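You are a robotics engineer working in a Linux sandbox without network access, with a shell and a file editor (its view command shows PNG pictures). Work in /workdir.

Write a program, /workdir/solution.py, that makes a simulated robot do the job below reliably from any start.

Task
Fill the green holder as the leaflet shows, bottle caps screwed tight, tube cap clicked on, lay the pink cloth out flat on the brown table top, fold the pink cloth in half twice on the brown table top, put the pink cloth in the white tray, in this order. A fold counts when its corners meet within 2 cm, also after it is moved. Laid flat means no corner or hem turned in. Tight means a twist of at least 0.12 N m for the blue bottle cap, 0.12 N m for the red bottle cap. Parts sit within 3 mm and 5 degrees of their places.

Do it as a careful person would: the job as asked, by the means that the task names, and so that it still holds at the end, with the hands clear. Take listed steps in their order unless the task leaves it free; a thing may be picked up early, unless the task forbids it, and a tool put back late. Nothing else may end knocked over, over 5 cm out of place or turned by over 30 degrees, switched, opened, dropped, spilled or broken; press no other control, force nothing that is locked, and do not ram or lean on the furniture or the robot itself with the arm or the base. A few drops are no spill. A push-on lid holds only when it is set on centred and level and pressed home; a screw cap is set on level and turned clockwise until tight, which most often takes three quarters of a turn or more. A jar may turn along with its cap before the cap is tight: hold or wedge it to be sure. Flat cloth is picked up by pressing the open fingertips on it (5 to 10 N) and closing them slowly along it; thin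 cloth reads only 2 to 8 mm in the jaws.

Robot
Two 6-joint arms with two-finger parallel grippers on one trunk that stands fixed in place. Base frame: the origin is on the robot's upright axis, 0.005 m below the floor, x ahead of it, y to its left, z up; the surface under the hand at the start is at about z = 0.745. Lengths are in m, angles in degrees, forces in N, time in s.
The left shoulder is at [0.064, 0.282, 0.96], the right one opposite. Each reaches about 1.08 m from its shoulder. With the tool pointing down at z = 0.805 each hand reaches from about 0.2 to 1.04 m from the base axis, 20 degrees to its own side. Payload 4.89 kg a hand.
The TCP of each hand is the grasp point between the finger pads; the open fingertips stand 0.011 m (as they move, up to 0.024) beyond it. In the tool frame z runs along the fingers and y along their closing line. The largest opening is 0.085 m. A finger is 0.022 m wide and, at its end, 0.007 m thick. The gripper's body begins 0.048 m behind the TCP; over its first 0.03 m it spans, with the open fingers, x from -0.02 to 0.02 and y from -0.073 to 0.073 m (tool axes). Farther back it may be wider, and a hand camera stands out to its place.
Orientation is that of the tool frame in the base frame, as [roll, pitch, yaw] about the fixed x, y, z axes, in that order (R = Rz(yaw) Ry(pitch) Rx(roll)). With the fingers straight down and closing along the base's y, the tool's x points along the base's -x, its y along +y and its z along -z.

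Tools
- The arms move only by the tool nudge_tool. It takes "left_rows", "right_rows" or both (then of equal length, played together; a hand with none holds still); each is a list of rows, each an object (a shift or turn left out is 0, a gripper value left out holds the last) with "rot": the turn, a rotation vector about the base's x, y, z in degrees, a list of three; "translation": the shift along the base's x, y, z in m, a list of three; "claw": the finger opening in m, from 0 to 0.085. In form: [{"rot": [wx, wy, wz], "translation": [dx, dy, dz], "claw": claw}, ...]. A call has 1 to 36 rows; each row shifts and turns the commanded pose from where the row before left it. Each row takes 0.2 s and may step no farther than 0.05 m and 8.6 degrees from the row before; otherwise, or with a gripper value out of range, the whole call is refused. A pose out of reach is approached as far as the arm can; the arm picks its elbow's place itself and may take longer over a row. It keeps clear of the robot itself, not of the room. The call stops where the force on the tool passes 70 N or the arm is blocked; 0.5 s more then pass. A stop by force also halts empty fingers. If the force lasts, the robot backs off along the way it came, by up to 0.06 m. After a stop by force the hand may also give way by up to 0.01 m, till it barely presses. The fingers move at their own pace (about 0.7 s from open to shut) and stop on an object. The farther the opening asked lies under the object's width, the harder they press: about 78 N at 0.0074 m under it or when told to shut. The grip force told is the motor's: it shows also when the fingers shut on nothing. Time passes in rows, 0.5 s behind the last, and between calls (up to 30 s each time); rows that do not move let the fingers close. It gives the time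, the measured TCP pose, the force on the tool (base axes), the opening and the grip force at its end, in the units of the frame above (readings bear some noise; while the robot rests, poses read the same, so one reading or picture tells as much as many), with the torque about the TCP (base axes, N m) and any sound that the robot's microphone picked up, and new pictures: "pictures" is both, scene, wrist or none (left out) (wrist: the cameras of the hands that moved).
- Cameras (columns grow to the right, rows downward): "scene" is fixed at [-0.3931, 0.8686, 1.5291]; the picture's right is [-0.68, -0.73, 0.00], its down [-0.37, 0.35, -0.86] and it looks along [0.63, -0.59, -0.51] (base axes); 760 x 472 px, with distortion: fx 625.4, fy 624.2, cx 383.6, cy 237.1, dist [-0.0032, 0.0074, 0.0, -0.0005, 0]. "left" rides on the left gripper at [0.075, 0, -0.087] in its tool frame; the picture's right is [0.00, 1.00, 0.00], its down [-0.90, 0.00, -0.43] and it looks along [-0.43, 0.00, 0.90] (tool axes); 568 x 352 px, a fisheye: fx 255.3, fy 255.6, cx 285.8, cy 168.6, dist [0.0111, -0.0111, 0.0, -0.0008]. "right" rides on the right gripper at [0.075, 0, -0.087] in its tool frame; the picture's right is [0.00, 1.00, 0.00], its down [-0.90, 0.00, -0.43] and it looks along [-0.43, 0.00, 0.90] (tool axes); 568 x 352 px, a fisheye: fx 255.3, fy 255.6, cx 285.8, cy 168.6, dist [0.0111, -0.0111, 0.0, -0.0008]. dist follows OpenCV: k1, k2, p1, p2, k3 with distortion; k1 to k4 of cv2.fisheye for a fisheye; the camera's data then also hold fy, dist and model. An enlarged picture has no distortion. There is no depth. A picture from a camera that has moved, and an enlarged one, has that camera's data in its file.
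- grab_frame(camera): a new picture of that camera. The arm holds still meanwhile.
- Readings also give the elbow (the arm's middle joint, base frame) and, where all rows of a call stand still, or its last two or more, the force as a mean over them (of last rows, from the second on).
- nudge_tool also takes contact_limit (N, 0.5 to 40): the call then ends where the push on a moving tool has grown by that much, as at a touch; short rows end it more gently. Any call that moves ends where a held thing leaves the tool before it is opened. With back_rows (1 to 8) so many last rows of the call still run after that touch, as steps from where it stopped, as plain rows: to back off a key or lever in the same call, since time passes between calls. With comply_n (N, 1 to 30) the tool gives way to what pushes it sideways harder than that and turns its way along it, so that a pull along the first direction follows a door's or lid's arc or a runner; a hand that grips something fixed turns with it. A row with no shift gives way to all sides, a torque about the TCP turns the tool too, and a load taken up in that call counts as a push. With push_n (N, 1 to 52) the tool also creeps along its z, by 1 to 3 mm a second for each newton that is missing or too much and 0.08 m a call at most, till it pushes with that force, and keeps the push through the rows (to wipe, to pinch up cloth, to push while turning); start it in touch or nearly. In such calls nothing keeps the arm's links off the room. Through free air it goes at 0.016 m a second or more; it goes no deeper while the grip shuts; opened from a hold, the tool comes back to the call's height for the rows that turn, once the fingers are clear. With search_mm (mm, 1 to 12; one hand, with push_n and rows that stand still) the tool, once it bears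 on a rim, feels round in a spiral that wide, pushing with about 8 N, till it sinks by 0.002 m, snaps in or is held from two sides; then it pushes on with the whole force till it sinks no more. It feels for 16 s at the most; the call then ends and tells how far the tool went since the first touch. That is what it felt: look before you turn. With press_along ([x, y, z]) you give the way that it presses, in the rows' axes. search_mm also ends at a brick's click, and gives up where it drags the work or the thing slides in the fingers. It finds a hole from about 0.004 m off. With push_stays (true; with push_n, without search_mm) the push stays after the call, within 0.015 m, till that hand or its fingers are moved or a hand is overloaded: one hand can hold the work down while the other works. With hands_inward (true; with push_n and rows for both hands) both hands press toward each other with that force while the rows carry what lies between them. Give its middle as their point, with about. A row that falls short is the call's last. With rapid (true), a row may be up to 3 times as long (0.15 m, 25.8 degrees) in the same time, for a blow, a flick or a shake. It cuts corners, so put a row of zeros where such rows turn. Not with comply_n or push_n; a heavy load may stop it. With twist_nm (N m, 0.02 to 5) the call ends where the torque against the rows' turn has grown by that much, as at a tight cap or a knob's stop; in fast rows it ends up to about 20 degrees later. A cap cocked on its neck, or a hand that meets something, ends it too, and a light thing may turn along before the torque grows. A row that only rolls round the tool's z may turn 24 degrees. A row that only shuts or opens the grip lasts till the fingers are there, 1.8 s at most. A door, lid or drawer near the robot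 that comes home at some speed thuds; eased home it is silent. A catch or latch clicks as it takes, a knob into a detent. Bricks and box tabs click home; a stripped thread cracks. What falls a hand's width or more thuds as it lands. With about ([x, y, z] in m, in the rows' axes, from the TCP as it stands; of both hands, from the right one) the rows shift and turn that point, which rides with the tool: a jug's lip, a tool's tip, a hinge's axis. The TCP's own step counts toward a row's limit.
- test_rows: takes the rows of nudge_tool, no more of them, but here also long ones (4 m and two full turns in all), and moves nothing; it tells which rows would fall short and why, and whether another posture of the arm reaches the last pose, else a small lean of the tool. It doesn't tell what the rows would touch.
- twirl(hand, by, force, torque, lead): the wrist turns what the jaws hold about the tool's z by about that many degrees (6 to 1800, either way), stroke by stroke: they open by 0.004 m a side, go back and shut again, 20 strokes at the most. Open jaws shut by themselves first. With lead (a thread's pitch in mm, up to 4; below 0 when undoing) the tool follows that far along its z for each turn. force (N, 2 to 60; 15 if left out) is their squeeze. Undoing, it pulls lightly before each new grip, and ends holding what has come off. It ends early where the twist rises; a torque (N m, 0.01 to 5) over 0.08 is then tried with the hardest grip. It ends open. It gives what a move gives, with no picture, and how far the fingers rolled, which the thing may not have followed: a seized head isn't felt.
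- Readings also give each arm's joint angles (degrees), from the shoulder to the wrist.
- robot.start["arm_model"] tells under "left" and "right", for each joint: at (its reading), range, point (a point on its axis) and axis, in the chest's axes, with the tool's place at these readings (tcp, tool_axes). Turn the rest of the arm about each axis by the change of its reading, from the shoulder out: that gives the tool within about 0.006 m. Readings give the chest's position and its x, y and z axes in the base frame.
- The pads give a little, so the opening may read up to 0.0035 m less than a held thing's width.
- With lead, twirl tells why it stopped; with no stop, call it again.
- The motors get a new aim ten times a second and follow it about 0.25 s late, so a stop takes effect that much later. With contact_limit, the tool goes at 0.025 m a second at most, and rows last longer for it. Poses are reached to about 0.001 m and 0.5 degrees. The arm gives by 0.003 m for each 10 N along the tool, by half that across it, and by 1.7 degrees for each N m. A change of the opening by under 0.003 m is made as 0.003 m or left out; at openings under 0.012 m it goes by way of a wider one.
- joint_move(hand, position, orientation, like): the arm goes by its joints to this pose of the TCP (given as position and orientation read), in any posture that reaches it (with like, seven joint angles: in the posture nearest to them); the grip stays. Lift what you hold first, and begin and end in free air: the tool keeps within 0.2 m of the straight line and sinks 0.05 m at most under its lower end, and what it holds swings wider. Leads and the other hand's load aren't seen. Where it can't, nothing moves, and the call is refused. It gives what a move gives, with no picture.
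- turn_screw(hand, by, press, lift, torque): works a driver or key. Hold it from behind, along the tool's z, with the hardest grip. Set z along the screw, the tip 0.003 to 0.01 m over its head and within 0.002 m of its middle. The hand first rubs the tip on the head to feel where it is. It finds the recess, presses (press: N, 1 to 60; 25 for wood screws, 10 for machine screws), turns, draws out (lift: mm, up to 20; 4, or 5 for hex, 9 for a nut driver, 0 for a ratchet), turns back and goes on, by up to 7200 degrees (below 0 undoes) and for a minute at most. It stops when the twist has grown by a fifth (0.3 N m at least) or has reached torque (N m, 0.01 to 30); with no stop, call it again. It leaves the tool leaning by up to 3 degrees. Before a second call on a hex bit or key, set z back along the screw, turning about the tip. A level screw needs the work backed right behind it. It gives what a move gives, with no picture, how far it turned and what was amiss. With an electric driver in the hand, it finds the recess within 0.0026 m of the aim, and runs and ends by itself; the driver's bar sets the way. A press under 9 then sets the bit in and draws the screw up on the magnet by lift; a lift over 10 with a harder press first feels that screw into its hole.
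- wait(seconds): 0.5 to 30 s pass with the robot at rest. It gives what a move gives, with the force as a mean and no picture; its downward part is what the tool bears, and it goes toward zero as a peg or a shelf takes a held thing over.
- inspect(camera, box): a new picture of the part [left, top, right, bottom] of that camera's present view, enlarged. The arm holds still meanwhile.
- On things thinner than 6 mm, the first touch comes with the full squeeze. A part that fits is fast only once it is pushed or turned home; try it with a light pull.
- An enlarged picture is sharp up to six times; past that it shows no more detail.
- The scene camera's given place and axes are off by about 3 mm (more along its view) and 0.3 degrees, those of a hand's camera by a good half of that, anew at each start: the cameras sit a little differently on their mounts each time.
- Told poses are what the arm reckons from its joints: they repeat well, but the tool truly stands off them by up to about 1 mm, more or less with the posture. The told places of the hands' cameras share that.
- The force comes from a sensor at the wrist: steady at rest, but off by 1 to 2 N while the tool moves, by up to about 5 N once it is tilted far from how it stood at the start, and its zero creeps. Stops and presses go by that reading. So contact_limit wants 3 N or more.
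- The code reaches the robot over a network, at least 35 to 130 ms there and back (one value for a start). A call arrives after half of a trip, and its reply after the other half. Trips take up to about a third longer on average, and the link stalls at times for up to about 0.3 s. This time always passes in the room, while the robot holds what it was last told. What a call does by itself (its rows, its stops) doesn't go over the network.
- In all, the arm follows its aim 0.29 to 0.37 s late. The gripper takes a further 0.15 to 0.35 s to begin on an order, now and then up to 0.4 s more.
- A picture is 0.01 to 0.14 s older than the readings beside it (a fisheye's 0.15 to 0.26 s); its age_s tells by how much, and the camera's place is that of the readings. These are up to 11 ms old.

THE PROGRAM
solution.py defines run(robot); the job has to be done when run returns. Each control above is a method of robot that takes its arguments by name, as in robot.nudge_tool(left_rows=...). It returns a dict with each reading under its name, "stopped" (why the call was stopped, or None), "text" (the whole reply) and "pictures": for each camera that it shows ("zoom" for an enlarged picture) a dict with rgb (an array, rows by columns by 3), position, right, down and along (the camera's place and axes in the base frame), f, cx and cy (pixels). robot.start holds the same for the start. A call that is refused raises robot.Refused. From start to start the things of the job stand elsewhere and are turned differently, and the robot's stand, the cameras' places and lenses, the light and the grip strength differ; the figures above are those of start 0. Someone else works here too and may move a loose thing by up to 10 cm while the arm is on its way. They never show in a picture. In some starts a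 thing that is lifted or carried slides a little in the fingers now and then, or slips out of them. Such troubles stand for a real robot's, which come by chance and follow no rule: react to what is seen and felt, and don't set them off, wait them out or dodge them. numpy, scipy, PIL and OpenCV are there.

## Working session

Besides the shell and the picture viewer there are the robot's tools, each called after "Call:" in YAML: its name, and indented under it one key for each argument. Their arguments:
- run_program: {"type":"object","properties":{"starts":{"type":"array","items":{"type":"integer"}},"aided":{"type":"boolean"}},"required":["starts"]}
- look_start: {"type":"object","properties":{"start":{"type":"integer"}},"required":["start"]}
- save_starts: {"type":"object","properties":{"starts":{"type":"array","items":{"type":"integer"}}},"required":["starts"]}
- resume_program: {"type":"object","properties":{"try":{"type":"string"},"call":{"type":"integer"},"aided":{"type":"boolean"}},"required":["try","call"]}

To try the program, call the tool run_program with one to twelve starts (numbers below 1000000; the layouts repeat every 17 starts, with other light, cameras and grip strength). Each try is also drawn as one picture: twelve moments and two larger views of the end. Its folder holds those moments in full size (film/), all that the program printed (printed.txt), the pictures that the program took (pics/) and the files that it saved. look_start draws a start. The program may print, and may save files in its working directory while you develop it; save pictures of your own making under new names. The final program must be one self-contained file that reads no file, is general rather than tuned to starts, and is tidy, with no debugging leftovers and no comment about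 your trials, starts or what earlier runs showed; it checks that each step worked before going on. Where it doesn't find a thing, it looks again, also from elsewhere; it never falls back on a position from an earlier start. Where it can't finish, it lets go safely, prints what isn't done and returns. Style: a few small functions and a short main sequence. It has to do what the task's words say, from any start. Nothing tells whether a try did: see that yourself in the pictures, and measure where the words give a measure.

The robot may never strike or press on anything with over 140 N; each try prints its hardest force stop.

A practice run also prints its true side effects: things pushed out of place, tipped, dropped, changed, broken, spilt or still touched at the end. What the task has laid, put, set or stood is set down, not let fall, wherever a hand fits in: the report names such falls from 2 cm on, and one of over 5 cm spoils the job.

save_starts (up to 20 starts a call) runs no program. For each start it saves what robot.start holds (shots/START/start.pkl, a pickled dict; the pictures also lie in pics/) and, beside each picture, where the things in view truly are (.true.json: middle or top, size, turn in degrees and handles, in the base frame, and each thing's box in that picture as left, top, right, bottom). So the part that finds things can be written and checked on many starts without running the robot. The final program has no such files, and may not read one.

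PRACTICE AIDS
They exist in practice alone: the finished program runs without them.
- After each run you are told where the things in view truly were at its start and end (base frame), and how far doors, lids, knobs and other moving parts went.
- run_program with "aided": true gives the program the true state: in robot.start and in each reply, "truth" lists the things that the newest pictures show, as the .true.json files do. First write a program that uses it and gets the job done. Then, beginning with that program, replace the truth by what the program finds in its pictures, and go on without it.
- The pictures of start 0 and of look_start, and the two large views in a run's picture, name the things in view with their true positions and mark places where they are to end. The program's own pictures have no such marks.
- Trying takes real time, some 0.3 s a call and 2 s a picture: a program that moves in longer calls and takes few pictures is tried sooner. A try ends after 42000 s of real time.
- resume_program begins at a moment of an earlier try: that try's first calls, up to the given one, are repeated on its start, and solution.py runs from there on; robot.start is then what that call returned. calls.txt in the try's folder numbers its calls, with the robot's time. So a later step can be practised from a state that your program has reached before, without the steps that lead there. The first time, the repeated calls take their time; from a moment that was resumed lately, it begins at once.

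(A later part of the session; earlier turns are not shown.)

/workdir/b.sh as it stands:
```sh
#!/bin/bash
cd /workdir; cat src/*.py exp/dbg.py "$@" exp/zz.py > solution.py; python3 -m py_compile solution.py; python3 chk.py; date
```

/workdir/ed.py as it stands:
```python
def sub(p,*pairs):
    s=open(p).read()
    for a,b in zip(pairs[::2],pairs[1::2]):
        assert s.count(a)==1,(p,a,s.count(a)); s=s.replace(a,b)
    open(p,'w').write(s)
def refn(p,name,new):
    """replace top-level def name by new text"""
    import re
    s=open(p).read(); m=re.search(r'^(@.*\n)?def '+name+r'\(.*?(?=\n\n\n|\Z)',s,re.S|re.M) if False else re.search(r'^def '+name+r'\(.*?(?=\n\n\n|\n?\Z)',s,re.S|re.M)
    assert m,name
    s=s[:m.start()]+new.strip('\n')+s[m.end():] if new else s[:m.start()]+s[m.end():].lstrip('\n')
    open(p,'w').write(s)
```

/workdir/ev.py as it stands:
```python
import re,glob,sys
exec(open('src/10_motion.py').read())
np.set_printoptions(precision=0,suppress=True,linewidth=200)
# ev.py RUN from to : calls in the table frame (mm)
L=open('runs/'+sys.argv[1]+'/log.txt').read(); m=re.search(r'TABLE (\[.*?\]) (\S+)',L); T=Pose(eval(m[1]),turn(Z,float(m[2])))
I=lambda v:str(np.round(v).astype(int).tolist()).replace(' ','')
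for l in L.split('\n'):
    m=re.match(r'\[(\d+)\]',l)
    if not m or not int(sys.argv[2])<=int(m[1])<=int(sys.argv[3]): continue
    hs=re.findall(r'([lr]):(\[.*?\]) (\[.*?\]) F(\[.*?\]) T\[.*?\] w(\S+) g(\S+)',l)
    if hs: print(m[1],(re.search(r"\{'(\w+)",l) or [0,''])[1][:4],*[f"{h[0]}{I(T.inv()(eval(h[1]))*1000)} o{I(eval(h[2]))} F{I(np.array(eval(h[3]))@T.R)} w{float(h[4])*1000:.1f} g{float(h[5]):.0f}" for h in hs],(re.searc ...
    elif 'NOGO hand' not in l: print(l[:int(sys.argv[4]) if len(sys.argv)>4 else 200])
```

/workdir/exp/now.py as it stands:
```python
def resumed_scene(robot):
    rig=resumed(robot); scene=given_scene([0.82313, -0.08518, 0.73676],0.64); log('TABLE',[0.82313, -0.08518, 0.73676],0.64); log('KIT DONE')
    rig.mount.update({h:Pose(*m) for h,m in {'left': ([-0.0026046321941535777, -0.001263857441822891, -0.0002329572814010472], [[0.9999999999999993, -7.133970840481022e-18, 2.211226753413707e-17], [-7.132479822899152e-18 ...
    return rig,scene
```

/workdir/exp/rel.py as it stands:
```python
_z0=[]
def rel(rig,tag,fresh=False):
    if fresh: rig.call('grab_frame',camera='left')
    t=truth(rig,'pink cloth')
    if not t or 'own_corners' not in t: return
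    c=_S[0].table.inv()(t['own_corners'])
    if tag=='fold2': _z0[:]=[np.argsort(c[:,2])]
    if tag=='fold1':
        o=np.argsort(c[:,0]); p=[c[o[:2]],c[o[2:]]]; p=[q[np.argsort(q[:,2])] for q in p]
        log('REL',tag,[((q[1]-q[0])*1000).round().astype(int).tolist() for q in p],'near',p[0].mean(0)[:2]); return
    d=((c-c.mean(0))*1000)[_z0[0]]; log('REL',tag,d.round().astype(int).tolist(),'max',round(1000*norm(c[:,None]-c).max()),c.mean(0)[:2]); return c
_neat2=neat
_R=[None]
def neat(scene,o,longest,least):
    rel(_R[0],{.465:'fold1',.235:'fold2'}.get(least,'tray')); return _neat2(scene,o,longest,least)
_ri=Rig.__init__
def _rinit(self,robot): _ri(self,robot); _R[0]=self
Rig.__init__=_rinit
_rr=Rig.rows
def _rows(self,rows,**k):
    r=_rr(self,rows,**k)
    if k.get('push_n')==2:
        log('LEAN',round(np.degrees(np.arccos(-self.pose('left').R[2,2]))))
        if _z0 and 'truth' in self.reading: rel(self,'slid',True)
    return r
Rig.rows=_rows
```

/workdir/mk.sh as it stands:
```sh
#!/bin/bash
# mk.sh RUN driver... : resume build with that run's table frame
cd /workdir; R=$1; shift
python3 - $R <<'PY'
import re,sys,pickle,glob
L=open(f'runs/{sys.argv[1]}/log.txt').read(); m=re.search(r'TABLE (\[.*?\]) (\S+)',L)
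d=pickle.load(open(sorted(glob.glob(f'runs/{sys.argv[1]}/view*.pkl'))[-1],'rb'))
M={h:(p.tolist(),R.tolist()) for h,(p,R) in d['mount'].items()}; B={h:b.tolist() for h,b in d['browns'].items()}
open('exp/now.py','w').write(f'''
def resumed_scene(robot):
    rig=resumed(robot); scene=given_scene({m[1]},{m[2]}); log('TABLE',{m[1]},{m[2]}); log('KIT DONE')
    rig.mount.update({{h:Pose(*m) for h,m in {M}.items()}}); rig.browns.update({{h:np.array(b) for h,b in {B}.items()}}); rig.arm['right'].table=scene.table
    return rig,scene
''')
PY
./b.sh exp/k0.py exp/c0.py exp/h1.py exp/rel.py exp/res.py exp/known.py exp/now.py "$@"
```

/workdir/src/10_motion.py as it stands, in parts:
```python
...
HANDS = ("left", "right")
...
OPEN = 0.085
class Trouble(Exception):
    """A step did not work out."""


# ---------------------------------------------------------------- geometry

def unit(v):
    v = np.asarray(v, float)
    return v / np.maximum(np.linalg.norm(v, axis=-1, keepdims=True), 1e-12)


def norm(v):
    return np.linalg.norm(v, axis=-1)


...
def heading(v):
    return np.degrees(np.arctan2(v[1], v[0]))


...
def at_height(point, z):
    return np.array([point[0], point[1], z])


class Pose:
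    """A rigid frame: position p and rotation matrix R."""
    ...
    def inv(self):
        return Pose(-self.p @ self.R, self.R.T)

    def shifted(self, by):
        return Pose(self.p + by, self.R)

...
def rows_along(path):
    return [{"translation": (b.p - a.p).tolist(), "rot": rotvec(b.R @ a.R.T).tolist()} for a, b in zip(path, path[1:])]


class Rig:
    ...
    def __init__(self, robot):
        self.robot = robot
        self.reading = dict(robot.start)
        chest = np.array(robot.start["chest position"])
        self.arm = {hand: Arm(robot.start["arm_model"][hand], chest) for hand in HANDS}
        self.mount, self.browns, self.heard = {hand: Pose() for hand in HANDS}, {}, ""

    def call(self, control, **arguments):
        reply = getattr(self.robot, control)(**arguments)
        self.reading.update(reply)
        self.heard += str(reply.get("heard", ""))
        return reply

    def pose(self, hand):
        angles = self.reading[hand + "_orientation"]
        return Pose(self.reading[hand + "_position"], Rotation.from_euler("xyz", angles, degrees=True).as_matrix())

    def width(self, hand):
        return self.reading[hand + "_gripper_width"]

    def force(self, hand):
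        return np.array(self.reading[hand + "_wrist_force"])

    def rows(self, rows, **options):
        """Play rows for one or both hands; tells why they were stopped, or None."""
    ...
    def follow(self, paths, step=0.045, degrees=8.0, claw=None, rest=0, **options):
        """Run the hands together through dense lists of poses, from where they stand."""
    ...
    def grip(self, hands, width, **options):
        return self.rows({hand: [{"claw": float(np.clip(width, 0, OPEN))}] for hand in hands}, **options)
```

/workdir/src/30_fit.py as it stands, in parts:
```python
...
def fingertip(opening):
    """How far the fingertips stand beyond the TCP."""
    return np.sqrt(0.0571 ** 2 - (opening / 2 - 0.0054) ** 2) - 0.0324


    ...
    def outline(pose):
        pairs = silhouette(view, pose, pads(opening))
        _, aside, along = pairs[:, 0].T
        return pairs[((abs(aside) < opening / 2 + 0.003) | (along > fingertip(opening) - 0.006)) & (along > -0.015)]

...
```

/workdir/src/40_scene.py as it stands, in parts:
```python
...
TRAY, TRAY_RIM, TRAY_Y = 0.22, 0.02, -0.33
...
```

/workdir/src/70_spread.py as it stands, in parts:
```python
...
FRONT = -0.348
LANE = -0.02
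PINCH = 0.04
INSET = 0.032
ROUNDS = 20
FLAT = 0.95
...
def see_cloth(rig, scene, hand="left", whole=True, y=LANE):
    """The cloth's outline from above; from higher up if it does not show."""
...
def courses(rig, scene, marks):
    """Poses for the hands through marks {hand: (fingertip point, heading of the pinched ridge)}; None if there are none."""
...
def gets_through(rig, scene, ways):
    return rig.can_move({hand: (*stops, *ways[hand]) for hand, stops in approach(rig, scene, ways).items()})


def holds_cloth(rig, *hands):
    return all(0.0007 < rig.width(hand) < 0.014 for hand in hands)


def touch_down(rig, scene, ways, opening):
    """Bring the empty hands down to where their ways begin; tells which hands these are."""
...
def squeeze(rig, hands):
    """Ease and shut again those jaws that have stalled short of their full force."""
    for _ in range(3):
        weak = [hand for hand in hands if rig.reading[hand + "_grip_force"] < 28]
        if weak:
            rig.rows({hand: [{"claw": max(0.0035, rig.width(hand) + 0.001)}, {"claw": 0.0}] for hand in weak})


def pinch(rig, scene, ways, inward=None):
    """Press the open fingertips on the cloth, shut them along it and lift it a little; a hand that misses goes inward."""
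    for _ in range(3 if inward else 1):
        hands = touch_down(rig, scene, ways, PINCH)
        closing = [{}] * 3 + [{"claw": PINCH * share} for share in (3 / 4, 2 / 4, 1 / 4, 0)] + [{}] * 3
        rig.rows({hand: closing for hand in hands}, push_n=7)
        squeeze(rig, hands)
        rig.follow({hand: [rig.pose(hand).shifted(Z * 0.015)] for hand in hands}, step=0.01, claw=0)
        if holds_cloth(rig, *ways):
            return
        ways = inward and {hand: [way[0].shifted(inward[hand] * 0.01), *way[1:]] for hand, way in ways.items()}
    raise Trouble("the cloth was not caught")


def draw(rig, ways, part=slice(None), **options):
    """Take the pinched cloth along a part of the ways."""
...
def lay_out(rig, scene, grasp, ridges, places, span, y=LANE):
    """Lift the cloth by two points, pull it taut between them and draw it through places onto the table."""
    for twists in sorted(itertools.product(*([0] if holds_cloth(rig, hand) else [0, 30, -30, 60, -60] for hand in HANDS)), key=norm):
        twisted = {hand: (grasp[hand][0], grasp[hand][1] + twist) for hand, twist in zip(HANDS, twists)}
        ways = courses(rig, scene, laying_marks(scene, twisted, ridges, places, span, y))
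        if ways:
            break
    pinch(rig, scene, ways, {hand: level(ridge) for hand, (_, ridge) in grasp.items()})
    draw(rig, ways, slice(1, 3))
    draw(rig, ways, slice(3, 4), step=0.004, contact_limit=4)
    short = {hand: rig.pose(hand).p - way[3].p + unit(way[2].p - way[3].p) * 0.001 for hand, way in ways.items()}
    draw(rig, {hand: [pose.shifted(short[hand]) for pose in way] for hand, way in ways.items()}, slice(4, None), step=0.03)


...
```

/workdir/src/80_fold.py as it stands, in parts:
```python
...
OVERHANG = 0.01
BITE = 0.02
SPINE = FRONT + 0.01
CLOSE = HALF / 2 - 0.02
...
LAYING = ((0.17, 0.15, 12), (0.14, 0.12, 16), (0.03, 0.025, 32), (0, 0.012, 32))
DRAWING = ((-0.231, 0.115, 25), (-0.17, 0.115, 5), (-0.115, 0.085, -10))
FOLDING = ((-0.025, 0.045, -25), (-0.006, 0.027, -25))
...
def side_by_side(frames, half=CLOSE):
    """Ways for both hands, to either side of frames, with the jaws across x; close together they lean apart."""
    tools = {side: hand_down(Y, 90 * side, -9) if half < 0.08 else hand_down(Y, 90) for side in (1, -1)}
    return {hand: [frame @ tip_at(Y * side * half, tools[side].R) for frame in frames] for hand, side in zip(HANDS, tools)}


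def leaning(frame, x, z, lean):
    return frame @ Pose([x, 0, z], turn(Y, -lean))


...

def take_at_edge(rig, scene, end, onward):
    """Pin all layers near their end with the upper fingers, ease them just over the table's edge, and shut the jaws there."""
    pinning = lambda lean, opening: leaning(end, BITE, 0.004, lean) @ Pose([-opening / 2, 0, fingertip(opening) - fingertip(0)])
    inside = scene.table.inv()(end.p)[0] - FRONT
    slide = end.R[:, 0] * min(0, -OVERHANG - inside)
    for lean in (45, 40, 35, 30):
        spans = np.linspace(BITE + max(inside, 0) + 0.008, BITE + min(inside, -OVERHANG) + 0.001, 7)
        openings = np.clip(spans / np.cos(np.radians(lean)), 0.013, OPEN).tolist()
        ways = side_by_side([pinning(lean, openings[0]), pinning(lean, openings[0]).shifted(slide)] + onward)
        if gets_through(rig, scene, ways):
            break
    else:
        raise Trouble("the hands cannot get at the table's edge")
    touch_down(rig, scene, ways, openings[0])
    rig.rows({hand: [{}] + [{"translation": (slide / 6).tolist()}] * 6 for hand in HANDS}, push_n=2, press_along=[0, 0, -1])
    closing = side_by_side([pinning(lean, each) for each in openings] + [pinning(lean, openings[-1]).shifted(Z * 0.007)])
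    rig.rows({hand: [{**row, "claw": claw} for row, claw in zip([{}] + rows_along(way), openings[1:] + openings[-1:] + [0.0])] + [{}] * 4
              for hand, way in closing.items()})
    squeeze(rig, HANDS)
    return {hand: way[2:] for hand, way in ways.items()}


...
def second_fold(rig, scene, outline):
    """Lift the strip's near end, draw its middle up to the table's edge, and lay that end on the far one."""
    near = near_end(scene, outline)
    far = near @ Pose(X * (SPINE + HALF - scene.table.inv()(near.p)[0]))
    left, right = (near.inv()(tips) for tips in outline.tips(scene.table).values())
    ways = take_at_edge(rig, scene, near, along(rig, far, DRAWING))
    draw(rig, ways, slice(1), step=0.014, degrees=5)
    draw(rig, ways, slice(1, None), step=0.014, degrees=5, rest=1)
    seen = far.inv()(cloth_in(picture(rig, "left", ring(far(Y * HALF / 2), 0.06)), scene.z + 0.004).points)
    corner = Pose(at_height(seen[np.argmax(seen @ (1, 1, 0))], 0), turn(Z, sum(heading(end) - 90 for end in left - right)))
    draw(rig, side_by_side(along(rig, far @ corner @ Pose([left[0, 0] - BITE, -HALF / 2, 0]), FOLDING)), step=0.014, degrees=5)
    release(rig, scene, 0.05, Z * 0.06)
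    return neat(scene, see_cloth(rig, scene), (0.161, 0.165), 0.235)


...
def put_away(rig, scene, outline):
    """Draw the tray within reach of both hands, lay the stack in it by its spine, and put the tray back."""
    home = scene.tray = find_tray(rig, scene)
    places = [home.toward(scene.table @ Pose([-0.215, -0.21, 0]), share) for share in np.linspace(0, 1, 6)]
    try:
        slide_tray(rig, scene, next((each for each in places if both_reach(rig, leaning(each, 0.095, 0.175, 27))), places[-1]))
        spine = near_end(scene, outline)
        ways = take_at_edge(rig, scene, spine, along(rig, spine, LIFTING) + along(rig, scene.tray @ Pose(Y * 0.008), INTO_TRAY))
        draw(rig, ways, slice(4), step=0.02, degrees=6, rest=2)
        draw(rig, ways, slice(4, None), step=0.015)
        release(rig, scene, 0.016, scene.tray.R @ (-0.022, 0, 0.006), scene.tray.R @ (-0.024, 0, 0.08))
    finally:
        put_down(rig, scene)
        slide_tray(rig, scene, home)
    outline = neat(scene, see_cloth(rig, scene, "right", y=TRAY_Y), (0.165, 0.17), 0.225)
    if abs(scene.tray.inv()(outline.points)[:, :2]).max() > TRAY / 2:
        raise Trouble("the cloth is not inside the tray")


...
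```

```bash
cd /workdir && python3 - <<'EOF'
from ed import *
p='src/70_spread.py'
sub(p,'''    draw(rig, ways, slice(1, 3))
    rig.rows({"right": [{"translation": [0, 0, dz]} for dz in (-0.06, 0.06) * 2] + [{}] * 3}, rapid=True)
''','''    draw(rig, ways, slice(1, 3), rest=3)
''',
'rig.reading[hand + "_grip_force"] < 28]','rig.reading[hand + "_grip_force"] < 0.7 * rig.strength]',
'''        if holds_cloth(rig, *ways):
            return
        ways = inward and''','''        thin = [hand for hand in hands if rig.width(hand) < 2 * LAYER]
        if not thin:
            return
        rig.grip(thin, PINCH)
        ways = inward and''',
'PINCH = 0.04\n','PINCH = 0.04\nLAYER = 0.0007\n',
'all(0.0007 < rig.width','all(LAYER < rig.width')
sub('src/10_motion.py','''        self.mount, self.browns, self.heard = {hand: Pose() for hand in HANDS}, {}, ""
''','''        self.mount, self.browns, self.heard, self.strength = {hand: Pose() for hand in HANDS}, {}, "", 0.0
''','''        self.heard += str(reply.get("heard", ""))
''','''        self.heard += str(reply.get("heard", ""))
        self.strength = max(self.strength, *(self.reading[hand + "_grip_force"] for hand in HANDS))
''','''    def force(self, hand):
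        return np.array(self.reading[hand + "_wrist_force"])

''','','''    """A step did not work out."""
''','''    """A step did not work out."""


class Missed(Trouble):
    """A grip came to nothing, and may simply be tried again."""
''')
open('exp/dbg.py','a').write('Rig.force=lambda self,hand: np.array(self.reading[hand + "_wrist_force"])\n')
p='src/80_fold.py'
refn(p,'take_at_edge','''def pinning(end, lean, opening):
    """Where leaning jaws are, with their upper fingertip on the cloth near its end."""
    return leaning(end, PIN, 0.004, lean) @ Pose([-opening / 2, 0, fingertip(opening) - fingertip(0)])


def shut_at_edge(rig, end, lean, openings, layers):
    """Bring the lower fingers up under the cloth while the upper ones pin it, lift them clear of the table, and shut the jaws."""
    frames = [pinning(end, lean, each) for each in openings]
    closing = side_by_side([frames[0].shifted(-Z * 0.002)] + frames)
    rig.rows({hand: [{**row, "claw": claw} for row, claw in zip(rows_along(way), openings[1:] + openings[-1:])]
              for hand, way in closing.items()})
    clear = side_by_side([frames[-1].shifted(Z * (openings[-1] * np.sin(np.radians(lean)) - 0.003))])
    for _ in range(2):
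        rig.follow(clear)
    rig.grip(HANDS, 0)
    squeeze(rig, HANDS)
    if any(rig.width(hand) < layers * LAYER - 0.0002 or norm(rig.pose(hand).p - pose.p) > 0.0035 for hand, (pose,) in clear.items()):
        rig.grip(HANDS, openings[-1] + 0.01)
        raise Missed("not all layers of the cloth were caught")


def take_at_edge(rig, scene, end, layers, onward):
    """Pin all layers near their end with the upper fingers, ease them just over the table's edge, and take them there."""
    inside = scene.table.inv()(end.p)[0] - FRONT
    slide = end.R[:, 0] * min(0, -OVERHANG - inside)
    spans = np.linspace(PIN + max(inside, 0) + 0.008, max(PIN + min(inside, -OVERHANG) + 0.004, 0.011), 5)
    for lean in (45, 40, 35, 30):
        openings = np.minimum(spans / np.cos(np.radians(lean)), OPEN).tolist()
        ways = side_by_side([pinning(each, lean, openings[0]) for each in (end, end.shifted(slide))] + onward)
        if gets_through(rig, scene, ways):
            break
    else:
        raise Trouble("the hands cannot get at the table's edge")
    touch_down(rig, scene, ways, openings[0])
    rig.rows({hand: [{}] * 3 + [{"translation": (slide / 6).tolist()}] * 6 for hand in HANDS}, push_n=9, press_along=[0, 0, -1])
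    shut_at_edge(rig, end.shifted(slide), lean, openings, layers)
    return {hand: way[2:] for hand, way in ways.items()}


def pat(rig, scene, hand, outline):
    """Press down the stack's open corner, and the bulge where its creases cross."""
    tips = outline.tips(scene.table)
    for tip, inset in ((tips["right"][0], 0.03), (tips["left"][1], 0.022)):
        spot = tip + unit(at_height(outline.centre - tip, 0)) * inset + Z * 0.012
        touch_down(rig, scene, courses(rig, scene, [{hand: (spot, heading(spot - rig.arm[hand].base))}]), 0)
        rig.rows({hand: [{}] * 3}, push_n=8, press_along=[0, 0, -1])
''')
sub(p,'BITE = 0.02\n','PIN = 0.02\nBITE = 0.013\n',
'take_at_edge(rig, scene, near, along','take_at_edge(rig, scene, near, 2, along',
'take_at_edge(rig, scene, spine, along','take_at_edge(rig, scene, spine, 4, along',
'DRAWING = ((-0.231, 0.115, 25), (-0.17, 0.115, 5),','DRAWING = ((-0.231, 0.115, 10), (-0.17, 0.115, 0),')
sub('exp/rel.py',"k.get('push_n')==2","k.get('push_n')==9")
EOF
cat > exp/i9.py <<'EOF'
def run(robot):
    rig,scene=resumed_scene(robot); rig.strength=43; o=see_cloth(rig,scene); rel(rig,'fold2')
    pat(rig,scene,'left',o); o=see_cloth(rig,scene); rel(rig,'patted')
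    put_away(rig,scene,o); o=see_cloth(rig,scene,'right',y=TRAY_Y); pat(rig,scene,'right',o);  o=see_cloth(rig,scene,'right',y=TRAY_Y); rel(rig,'patted')
EOF
./mk.sh 083_start24 exp/i9.py
```

```text
UNUSED {'pat'}
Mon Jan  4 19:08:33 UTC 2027
```

Call:
resume_program:
  try: "runs/083_start24"
  call: 312
  aided: true

```text
start 24: the program ran to its end; ended at 898 s after 56 calls; force stops 0; side effects: wk cloth is still touched; picture: runs/085_start24/film.png
truly, at the start (base frame, m): cleaner dropper bottle middle [0.802, 0.005, 0.777], turned 20.0 degrees; anti-static dropper bottle middle [0.735, 0.086, 0.777], turned -100.0 degrees; yellow dusting brush middle [0.544, 0.223, 0.744], turned 90.0 degrees; purple swab tube middle [0.691, 0.259, 0.773], turned 140.0 degrees; orange dust blower middle [0.704, 0.453, 0.783], turned 63.0 degrees; teal polishing block middle [0.553, 0.08, 0.763], turned 152.0 degrees; blue bottle cap middle [0.569, 0.339, 0.748], turned 88.0 degrees; red bottle cap middle [0.616, 0.304, 0.748], turned 95.0 degrees; white tube cap middle [0.708, 0.137, 0.745], turned 24.0 degrees; pink cloth middle [0.729, -0.089, 0.755], its own corners [[0.739, -0.032, 0.738], [0.792, -0.121, 0.742], [0.794, -0.203, 0.738], [0.667, -0.07, 0.738]], 30% lying open; brown table top top [0.824, -0.085, 0.737], turned -89.0 degrees; tray top [0.678, -0.416, 0.741], turned -89.0 degrees; white tray middle [0.678, -0.416, 0.747], turned -89.0 degrees
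truly, at the end (base frame, m): cleaner dropper bottle middle [0.759, 0.327, 0.781], turned 89.0 degrees; anti-static dropper bottle middle [0.76, 0.281, 0.781], turned -90.0 degrees; yellow dusting brush middle [0.76, 0.247, 0.799], turned 61.0 degrees; purple swab tube middle [0.761, 0.217, 0.777], turned 67.0 degrees; orange dust blower middle [0.761, 0.175, 0.787], turned -11.0 degrees; teal polishing block middle [0.762, 0.128, 0.767], turned 91.0 degrees; blue bottle cap middle [0.759, 0.327, 0.815], turned 160.0 degrees; red bottle cap middle [0.76, 0.281, 0.815], turned -5.0 degrees; white tube cap middle [0.761, 0.217, 0.811], turned 98.0 degrees; pink cloth middle [0.683, -0.402, 0.75], its own corners [[0.749, -0.32, 0.746], [0.731, -0.333, 0.761], [0.753, -0.341, 0.768], [0.75, -0.322, 0.748]], 27% lying open; brown table top top [0.824, -0.085, 0.737], turned -89.0 degrees; tray top [0.681, -0.415, 0.741], turned -89.0 degrees; white tray middle [0.681, -0.415, 0.747], turned -89.0 degrees
```

```bash
cd /workdir; python3 ev.py 085_start24 0 90 150 | grep -v OUTL | grep '^\[\|^2[2-9]\|^3[0-2]'
```

```text
[0] TABLE [0.82313, -0.08518, 0.73676] 0.64
[0] KIT DONE
[2] CLOTH  [[-0.182, 0.097, 0.006], [-0.197, 0.095, 0.014], [-0.187, 0.093, 0.012], [-0.187, 0.099, 0.004]] 0.26 0.77
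[2] REL fold2 [[1, 3, -5], [6, 1, -3], [1, -3, 3], [-9, -1, 5]] max 17 [-0.1883  0.0963]
[12] CLOTH  [[-0.182, 0.097, 0.004], [-0.198, 0.095, 0.012], [-0.187, 0.093, 0.009], [-0.188, 0.099, 0.004]] 0.26 0.769
[12] REL patted [[1, 3, -3], [7, 1, -3], [2, -3, 2], [-9, -1, 5]] max 18 [-0.1888  0.0963]
[14] >> slide_tray
[21] TRAY [-0.1707 -0.2824  0.    ] [-0.1745 -0.2811  0.    ] [-0.1723 -0.2829  0.0102]
[21] >> take_at_edge
23  l[-346,80,24] o[135,6,84] F[0,1,2] w63.9 g0 r[-346,-37,24] o[-135,6,-83] F[0,1,3] w64.4 g0 
24 cont l[-345,80,-5] o[135,6,84] F[0,0,4] w64.4 g1 r[-346,-37,-5] o[-134,6,-83] F[2,1,6] w64.8 g2 
25 push l[-373,80,-6] o[134,6,84] F[2,0,8] w65.3 g4 r[-373,-37,-6] o[-134,6,-83] F[2,1,8] w64.8 g3 
[25] LEAN 46
[26] REL slid [[0, 8, -5], [6, 6, -4], [2, -8, 2], [-8, -7, 6]] max 22 [-0.215   0.1003]
27  l[-363,80,14] o[135,6,84] F[-3,1,5] w20.4 g1 r[-363,-38,14] o[-135,7,-83] F[0,0,4] w19.6 g0 
28  l[-361,81,24] o[135,6,84] F[-1,1,1] w20.4 g0 r[-362,-36,25] o[-135,7,-83] F[0,1,3] w19.6 g0 
29  l[-362,80,25] o[134,6,84] F[-1,1,1] w20.4 g0 r[-362,-37,26] o[-134,6,-83] F[0,0,3] w19.6 g0 
30  l[-362,80,25] o[134,6,84] F[-1,1,2] w4.4 g13 r[-362,-37,26] o[-134,6,-83] F[0,1,3] w3.2 g43 
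31  l[-362,80,26] o[134,6,84] F[0,1,4] w3.6 g43 
[31] SCOOPW 0.0036,0.0032
32  l[-90,-216,196] o[156,8,87] F[-1,0,1] w3.6 g43 r[-90,-335,197] o[-156,8,-86] F[1,1,2] w3.2 g43 
[40] >> slide_tray
[47] TRAY [-0.1452 -0.327   0.    ] [-0.1475 -0.3285  0.    ] [-0.1458 -0.3282  0.0102]
[49] CLOTH  [[-0.077, -0.234, 0.009], [-0.094, -0.247, 0.024], [-0.072, -0.256, 0.03], [-0.076, -0.236, 0.011]] 0.27 0.774
[49] REL tray [[4, 7, -8], [3, 9, -10], [8, -13, 12], [-14, -4, 6]] max 31 [-0.0796 -0.2432]
[49] STEP tray 0 [0.1599 0.1675] 0.27
[51] CLOTH  [[-0.077, -0.234, 0.009], [-0.094, -0.247, 0.024], [-0.072, -0.256, 0.03], [-0.076, -0.236, 0.011]] 0.27 0.774
[55] CRASH Traceback (most recent call last):
```

```bash
cd /workdir && ls && wc -l src/*.py && cat src/80_fold.py && cat src/90_run.py
```

```text
__pycache__
b.sh
chk.py
cm.py
colstat.py
crop.py
cs.py
cz.py
dev.py
ds.sh
ed.py
ev.py
exp
hues.py
ks.sh
lg.sh
lm.py
m.png
meas2.py
meas3.py
meas_holder.py
miss.py
mk.sh
mont.py
pics
rank.pkl
runs
sh.py
sh2.py
shots
show.py
solution.py
src
start0
stk.py
t1.py
t2.py
t3.py
t4.py
t5.py
t6.py
t7.py
t8.py
t9.py
t_blunt.py
t_grip.py
t_rank.py
t_reach.py
tabs.py
tg.py
thin.py
truth.py
v
  238 src/10_motion.py
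   99 src/20_vision.py
  144 src/30_fit.py
  256 src/40_scene.py
  424 src/50_kit.py
   97 src/60_cloth.py
  286 src/70_spread.py
  197 src/80_fold.py
   16 src/90_run.py
 1757 total


# ---------------------------------------------------------------- folding the cloth and putting it away

HALF = SIDE / 2
OVERHANG = 0.01
PIN = 0.02
BITE = 0.013
SPINE = FRONT + 0.01
CLOSE = HALF / 2 - 0.02
# Where the first crease is laid: facing the tray, with its near end just over the table's edge.
CREASE = Pose([FRONT - OVERHANG + HALF - 0.003, -0.035, 0], turn(Z, 90))
# Ways of the fingertips, as (x, z, lean of the wrists toward -x): from the crease, the strip's far end, the tray's middle.
LAYING = ((0.17, 0.15, 12), (0.14, 0.12, 16), (0.03, 0.025, 32), (0, 0.012, 32))
DRAWING = ((-0.231, 0.115, 10), (-0.17, 0.115, 0), (-0.115, 0.085, -10))
FOLDING = ((-0.025, 0.045, -25), (-0.006, 0.027, -25))
INTO_TRAY = ((0.09, 0.175, 12), (0.09, 0.149, 12), (0.07, 0.119, 16), (-0.025, 0.031, 32), (-0.055, 0.018, 32))
# The same from the table's edge.
LIFTING = ((0.02, 0.05, 35), (0.08, 0.12, 20), (0.11, 0.175, 12))


def tip_at(point, R):
    return Pose(point - R[:, 2] * fingertip(0), R)


def side_by_side(frames, half=CLOSE):
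    """Ways for both hands, to either side of frames, with the jaws across x; close together they lean apart."""
    tools = {side: hand_down(Y, 90 * side, -9) if half < 0.08 else hand_down(Y, 90) for side in (1, -1)}
    return {hand: [frame @ tip_at(Y * side * half, tools[side].R) for frame in frames] for hand, side in zip(HANDS, tools)}


def leaning(frame, x, z, lean):
    return frame @ Pose([x, 0, z], turn(Y, -lean))


def both_reach(rig, frame, half=CLOSE):
    return all(rig.arm[hand].reaches(pose) for hand, (pose,) in side_by_side([frame], half).items())


def along(rig, frame, places, half=CLOSE):
    """Frames for hands side by side through places, with the wrists drawn back as far as their reach asks."""
    options = ([leaning(frame, x, z, each) for each in range(lean, 50, 3)] for x, z, lean in places)
    return [next((each for each in leant if both_reach(rig, each, half)), leant[-1]) for leant in options]


def release(rig, scene, opening, *away):
    """Open both hands, take them off the cloth by way of the given shifts, and park them."""
    rig.grip(HANDS, opening)
    rig.follow({hand: [rig.pose(hand).shifted(by) for by in away] for hand in HANDS}, step=0.015)
    park(rig, scene, *HANDS)


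def neat(scene, outline, longest, least):
    """The outline, if no layer sticks out of the rectangle that a fold should leave, and it fills that rectangle."""
    if np.any(outline.box(scene.table)[1] > longest) or outline.open < least:
        raise Trouble("the corners of the folded cloth do not meet")
    return outline


def first_fold(rig, scene, outline):
    """Lift the cloth by its middle line till both halves hang together, and lay them down."""
    left, right = (tips.mean(axis=0) for tips in outline.tips(scene.table).values())
    line, end = Pose((left + right) / 2, turn(Z, heading(left - right) - 90)), scene.table @ CREASE
    half = norm(left - right) / 2 - 0.024
    laying = along(rig, end, LAYING, half)
    turning = [line.shifted(Z * 0.16).toward(laying[0], share) for share in (0, 0.25, 0.5, 0.75)]
    ways = side_by_side([line] + turning + laying, half)
    pinch(rig, scene, gets_through(rig, scene, ways) and ways)
    draw(rig, ways, slice(1, 6), step=0.02, degrees=6, rest=2)
    draw(rig, ways, slice(6, None), step=0.02)
    release(rig, scene, 0.016, end.R @ (-0.038, 0, 0.003), end.R @ (-0.038, 0, 0.08))
    return neat(scene, see_cloth(rig, scene), (0.309, 0.157), 0.465)


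def pinning(end, lean, opening):
    """Where leaning jaws are, with their upper fingertip on the cloth near its end."""
    return leaning(end, PIN, 0.004, lean) @ Pose([-opening / 2, 0, fingertip(opening) - fingertip(0)])


def shut_at_edge(rig, end, lean, openings, layers):
    """Bring the lower fingers up under the cloth while the upper ones pin it, lift them clear of the table, and shut the jaws."""
    frames = [pinning(end, lean, each) for each in openings]
    closing = side_by_side([frames[0].shifted(-Z * 0.002)] + frames)
    rig.rows({hand: [{**row, "claw": claw} for row, claw in zip(rows_along(way), openings[1:] + openings[-1:])]
              for hand, way in closing.items()})
    clear = side_by_side([frames[-1].shifted(Z * (openings[-1] * np.sin(np.radians(lean)) - 0.003))])
    for _ in range(2):
        rig.follow(clear)
    rig.grip(HANDS, 0)
    squeeze(rig, HANDS)
    if any(rig.width(hand) < layers * LAYER - 0.0002 or norm(rig.pose(hand).p - pose.p) > 0.0035 for hand, (pose,) in clear.items()):
        rig.grip(HANDS, openings[-1] + 0.01)
        raise Missed("not all layers of the cloth were caught")


def take_at_edge(rig, scene, end, layers, onward):
    """Pin all layers near their end with the upper fingers, ease them just over the table's edge, and take them there."""
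    inside = scene.table.inv()(end.p)[0] - FRONT
    slide = end.R[:, 0] * min(0, -OVERHANG - inside)
    spans = np.linspace(PIN + max(inside, 0) + 0.008, max(PIN + min(inside, -OVERHANG) + 0.004, 0.011), 5)
    for lean in (45, 40, 35, 30):
        openings = np.minimum(spans / np.cos(np.radians(lean)), OPEN).tolist()
        ways = side_by_side([pinning(each, lean, openings[0]) for each in (end, end.shifted(slide))] + onward)
        if gets_through(rig, scene, ways):
            break
    else:
        raise Trouble("the hands cannot get at the table's edge")
    touch_down(rig, scene, ways, openings[0])
    rig.rows({hand: [{}] * 3 + [{"translation": (slide / 6).tolist()}] * 6 for hand in HANDS}, push_n=9, press_along=[0, 0, -1])
    shut_at_edge(rig, end.shifted(slide), lean, openings, layers)
    return {hand: way[2:] for hand, way in ways.items()}


def pat(rig, scene, hand, outline):
    """Press down the stack's open corner, and the bulge where its creases cross."""
    tips = outline.tips(scene.table)
    for tip, inset in ((tips["right"][0], 0.03), (tips["left"][1], 0.022)):
        spot = tip + unit(at_height(outline.centre - tip, 0)) * inset + Z * 0.012
        touch_down(rig, scene, courses(rig, scene, [{hand: (spot, heading(spot - rig.arm[hand].base))}]), 0)
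        rig.rows({hand: [{}] * 3}, push_n=8, press_along=[0, 0, -1])


def near_end(scene, outline):
    """A frame in the middle of the folded cloth's near end, lined up on its open side."""
    left, right = (scene.table.inv()(tips[0]) for tips in outline.tips(scene.table).values())
    return scene.table @ Pose([(left[0] + right[0]) / 2, left[1] - HALF / 2, 0])


def second_fold(rig, scene, outline):
    """Lift the strip's near end, draw its middle up to the table's edge, and lay that end on the far one."""
    near = near_end(scene, outline)
    far = near @ Pose(X * (SPINE + HALF - scene.table.inv()(near.p)[0]))
    left, right = (near.inv()(tips) for tips in outline.tips(scene.table).values())
    ways = take_at_edge(rig, scene, near, 2, along(rig, far, DRAWING))
    draw(rig, ways, slice(1), step=0.014, degrees=5)
    draw(rig, ways, slice(1, None), step=0.014, degrees=5, rest=1)
    seen = far.inv()(cloth_in(picture(rig, "left", ring(far(Y * HALF / 2), 0.06)), scene.z + 0.004).points)
    corner = Pose(at_height(seen[np.argmax(seen @ (1, 1, 0))], 0), turn(Z, sum(heading(end) - 90 for end in left - right)))
    draw(rig, side_by_side(along(rig, far @ corner @ Pose([left[0, 0] - BITE, -HALF / 2, 0]), FOLDING)), step=0.014, degrees=5)
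    release(rig, scene, 0.05, Z * 0.06)
    return neat(scene, see_cloth(rig, scene), (0.161, 0.165), 0.235)


def find_tray(rig, scene):
    for x, height in ((-0.17, 0.38), (-0.1, 0.5), (-0.22, 0.5)):
        view = look_down(rig, scene, "right", scene.table([x, TRAY_Y + 0.03, 0]), height, height * 0.8)
        for patch in outlines(view.mask("white"), 2000):
            frame, sides = Outline(view.on_plane(patch, scene.z + TRAY_RIM)).box(scene.table)
            if np.all(abs(sides - TRAY) < 0.025):
                return frame
    raise Trouble("the white tray was not found")


def slide_tray(rig, scene, to):
    """Take the tray by its near rim and slide it to a place."""
    hold = tip_at(np.array([0.003 - TRAY / 2, 0, 0.008]), hand_down(Y, -90).R)
    for _ in range(3):
        if norm(scene.tray.p - to.p) < 0.012:
            return
        rig.move("right", (scene.tray @ hold).shifted(Z * 0.05), claw=0.03)
        rig.move("right", scene.tray @ hold, step=0.006, contact_limit=6)
        rig.grip(["right"], 0.002)
        rig.move("right", to @ hold, step=0.012)
        rig.grip(["right"], 0.03)
        scene.tray = find_tray(rig, scene)


def put_away(rig, scene, outline):
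    """Draw the tray within reach of both hands, lay the stack in it by its spine, and put the tray back."""
    home = scene.tray = find_tray(rig, scene)
    places = [home.toward(scene.table @ Pose([-0.215, -0.21, 0]), share) for share in np.linspace(0, 1, 6)]
    try:
        slide_tray(rig, scene, next((each for each in places if both_reach(rig, leaning(each, 0.095, 0.175, 27))), places[-1]))
        spine = near_end(scene, outline)
        ways = take_at_edge(rig, scene, spine, 4, along(rig, spine, LIFTING) + along(rig, scene.tray @ Pose(Y * 0.008), INTO_TRAY))
        draw(rig, ways, slice(4), step=0.02, degrees=6, rest=2)
        draw(rig, ways, slice(4, None), step=0.015)
        release(rig, scene, 0.016, scene.tray.R @ (-0.022, 0, 0.006), scene.tray.R @ (-0.024, 0, 0.08))
    finally:
        put_down(rig, scene)
        slide_tray(rig, scene, home)
    outline = neat(scene, see_cloth(rig, scene, "right", y=TRAY_Y), (0.165, 0.17), 0.225)
    if abs(scene.tray.inv()(outline.points)[:, :2]).max() > TRAY / 2:
        raise Trouble("the cloth is not inside the tray")


def fold_away(rig, scene):
    """Spread, fold and put away the cloth; what goes wrong on the way is begun again from the flat cloth."""
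    scene.cloth = scene.cloth[:0]
    for _ in range(6):
        outline = spread_cloth(rig, scene)
        try:
            return put_away(rig, scene, second_fold(rig, scene, first_fold(rig, scene, outline)))
        except Trouble as trouble:
            print("Trying again:", trouble)
            put_down(rig, scene)
    raise Trouble("the pink cloth does not lie folded in the tray")


# ---------------------------------------------------------------- the job

def run(robot):
    rig, scene = Rig(robot), None
    undone = ["fill the holder", "spread, fold and put away the cloth"]
    try:
        scene = find_scene(rig)
        for step in (fill_holder, fold_away):
            step(rig, scene)
            undone.pop(0)
    except (Trouble, robot.Refused) as trouble:
        print(f"Stopped, because {trouble}. Not done: {'; '.join(undone)}.")
    if scene:
        put_down(rig, scene)
```

```bash
cd /workdir && cat exp/i9.py && cat runs/085_start24/printed.txt | tail -60 && python3 ev.py 085_start24 1 55 200
```

```text
def run(robot):
    rig,scene=resumed_scene(robot); rig.strength=43; o=see_cloth(rig,scene); rel(rig,'fold2')
    pat(rig,scene,'left',o); o=see_cloth(rig,scene); rel(rig,'patted')
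    put_away(rig,scene,o); o=see_cloth(rig,scene,'right',y=TRAY_Y); pat(rig,scene,'right',o);  o=see_cloth(rig,scene,'right',y=TRAY_Y); rel(rig,'patted')
1  l[-110,-11,285] o[-178,-6,-180] F[-1,0,0] w84.8 g0 
[2] OUTLINE v 0 area 0.262 edges [] [([-0.18, 0.1], 90, 2.6, [150, 143]), ([-0.333, 0.101], 89, 3.3, [153, 151]), ([-0.329, -0.057], 93, 2.3, [138, 154]), ([-0.177, -0.044], 122, 0.1, [141, 22])]
[2] CLOTH  [[-0.182, 0.097, 0.006], [-0.197, 0.095, 0.014], [-0.187, 0.093, 0.012], [-0.187, 0.099, 0.004]] 0.26 0.77
[2] REL fold2 [[1, 3, -5], [6, 1, -3], [1, -3, 3], [-9, -1, 5]] max 17 [-0.1883  0.0963]
4  l[-307,-34,66] o[180,0,130] F[-1,-1,0] w0.0 g24 
5 cont l[-307,-33,38] o[180,0,130] F[0,-1,1] w0.0 g24 
6 push l[-307,-34,32] o[180,0,130] F[1,-1,3] w0.0 g24 
8  l[-197,83,65] o[-180,-1,143] F[0,0,0] w0.0 g24 
9 cont l[-197,81,38] o[180,0,143] F[0,0,0] w0.0 g24 
10 push l[-197,81,29] o[180,0,143] F[0,0,3] w0.0 g25 
11  l[-110,-11,285] o[-178,-6,180] F[-1,0,-1] w85.2 g0 
[12] OUTLINE v 1 area 0.263 edges [] [([-0.333, 0.1], 89, 3.3, [153, 149]), ([-0.33, -0.058], 91, 2.2, [137, 153]), ([-0.181, 0.1], 91, 3.2, [149, 143]), ([-0.176, -0.043], 123, 0.9, [142, 23])]
[12] CLOTH  [[-0.182, 0.097, 0.004], [-0.198, 0.095, 0.012], [-0.187, 0.093, 0.009], [-0.188, 0.099, 0.004]] 0.26 0.769
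[12] REL patted [[1, 3, -3], [7, 1, -3], [2, -3, 2], [-9, -1, 5]] max 18 [-0.1888  0.0963]
13  r[-109,-300,282] o[-180,-8,180] F[0,0,0] w85.2 g0 
[14] >> slide_tray
15  r[-255,-329,83] o[180,0,-89] F[1,0,1] w30.4 g0 
16 cont r[-254,-329,33] o[180,0,-89] F[0,0,0] w30.4 g0 
17  r[-254,-329,33] o[180,0,-89] F[-3,-1,3] w2.7 g38 
18  r[-280,-282,33] o[-180,0,-90] F[1,-2,3] w3.2 g37 
19  r[-280,-282,33] o[-180,0,-90] F[1,0,0] w29.9 g0 
20  r[-109,-300,282] o[180,-8,-180] F[0,0,0] w85.2 g0 
[21] TRAY [-0.1707 -0.2824  0.    ] [-0.1745 -0.2811  0.    ] [-0.1723 -0.2829  0.0102]
[21] >> take_at_edge
23  l[-346,80,24] o[135,6,84] F[0,1,2] w63.9 g0 r[-346,-37,24] o[-135,6,-83] F[0,1,3] w64.4 g0 
24 cont l[-345,80,-5] o[135,6,84] F[0,0,4] w64.4 g1 r[-346,-37,-5] o[-134,6,-83] F[2,1,6] w64.8 g2 
25 push l[-373,80,-6] o[134,6,84] F[2,0,8] w65.3 g4 r[-373,-37,-6] o[-134,6,-83] F[2,1,8] w64.8 g3 
[25] LEAN 46
[26] REL slid [[0, 8, -5], [6, 6, -4], [2, -8, 2], [-8, -7, 6]] max 22 [-0.215   0.1003]
27  l[-363,80,14] o[135,6,84] F[-3,1,5] w20.4 g1 r[-363,-38,14] o[-135,7,-83] F[0,0,4] w19.6 g0 
28  l[-361,81,24] o[135,6,84] F[-1,1,1] w20.4 g0 r[-362,-36,25] o[-135,7,-83] F[0,1,3] w19.6 g0 
29  l[-362,80,25] o[134,6,84] F[-1,1,1] w20.4 g0 r[-362,-37,26] o[-134,6,-83] F[0,0,3] w19.6 g0 
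30  l[-362,80,25] o[134,6,84] F[-1,1,2] w4.4 g13 r[-362,-37,26] o[-134,6,-83] F[0,1,3] w3.2 g43 
31  l[-362,80,26] o[134,6,84] F[0,1,4] w3.6 g43 
[31] SCOOPW 0.0036,0.0032
32  l[-90,-216,196] o[156,8,87] F[-1,0,1] w3.6 g43 r[-90,-335,197] o[-156,8,-86] F[1,1,2] w3.2 g43 
33  l[-238,-215,39] o[147,7,85] F[1,0,2] w3.6 g43 r[-239,-332,39] o[-148,8,-85] F[1,1,2] w3.2 g43 
34  l[-239,-215,39] o[147,7,85] F[0,0,1] w15.6 g0 r[-239,-333,39] o[-148,8,-85] F[1,1,2] w16.3 g0 
35  l[-263,-215,118] o[147,7,85] F[-1,1,1] w15.6 g0 r[-264,-333,118] o[-148,8,-85] F[0,1,2] w16.3 g0 
36  l[-330,360,250] o[-180,0,-180] F[0,-1,0] w15.6 g0 r[-330,-360,250] o[180,0,-180] F[1,0,0] w16.3 g0 
37  l[-330,360,250] o[180,0,-180] F[-1,-1,0] w40.5 g0 
38  l[-330,360,250] o[180,0,-180] F[-1,0,0] w40.5 g0 
39  r[-330,-360,250] o[180,0,-180] F[0,0,0] w40.5 g0 
40  r[-330,-360,250] o[-180,0,180] F[0,0,0] w40.5 g0 
[40] >> slide_tray
41  r[-278,-282,83] o[-180,0,-90] F[0,1,0] w30.4 g0 
42 cont r[-278,-282,33] o[-180,0,-90] F[0,1,0] w30.4 g0 
43  r[-278,-282,33] o[180,0,-90] F[1,1,0] w2.7 g38 
44  r[-255,-328,32] o[180,0,-89] F[0,1,0] w3.2 g38 
45  r[-255,-328,32] o[180,0,-89] F[0,0,0] w29.9 g0 
46  r[-109,-301,283] o[-180,-9,-180] F[0,0,0] w84.8 g0 
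[47] TRAY [-0.1452 -0.327   0.    ] [-0.1475 -0.3285  0.    ] [-0.1458 -0.3282  0.0102]
48  r[-99,-331,283] o[180,-8,-180] F[0,0,0] w84.8 g0 
[49] OUTLINE v 5 area 0.27 edges [] [([-0.222, -0.245], 90, 1.3, [149, 150]), ([-0.213, -0.396], 96, 1.9, [136, 150]), ([-0.078, -0.396], 112, 0.4, [21, 137]), ([-0.073, -0.229], 113, 1.4, [149, 25]),
[49] CLOTH  [[-0.077, -0.234, 0.009], [-0.094, -0.247, 0.024], [-0.072, -0.256, 0.03], [-0.076, -0.236, 0.011]] 0.27 0.774
[49] REL tray [[4, 7, -8], [3, 9, -10], [8, -13, 12], [-14, -4, 6]] max 31 [-0.0796 -0.2432]
[49] STEP tray 0 [0.1599 0.1675] 0.27
50  r[-99,-331,282] o[180,-9,180] F[0,0,0] w84.8 g0 
[51] OUTLINE v 6 area 0.269 edges [] [([-0.222, -0.246], 93, 1.2, [151, 149]), ([-0.213, -0.397], 95, 2.3, [135, 151]), ([-0.078, -0.397], 112, 0.3, [21, 136]), ([-0.075, -0.23], 115, 1.3, [149, 23]),
[51] CLOTH  [[-0.077, -0.234, 0.009], [-0.094, -0.247, 0.024], [-0.072, -0.256, 0.03], [-0.076, -0.236, 0.011]] 0.27 0.774
53  r[-192,-374,67] o[-180,0,176] F[0,0,0] w0.0 g35 
54 cont r[-191,-373,37] o[-180,0,176] F[0,0,0] w0.0 g35 
55 push r[-191,-374,32] o[-180,0,176] F[-1,0,7] w0.0 g34 
[55] CRASH Traceback (most recent call last):
```

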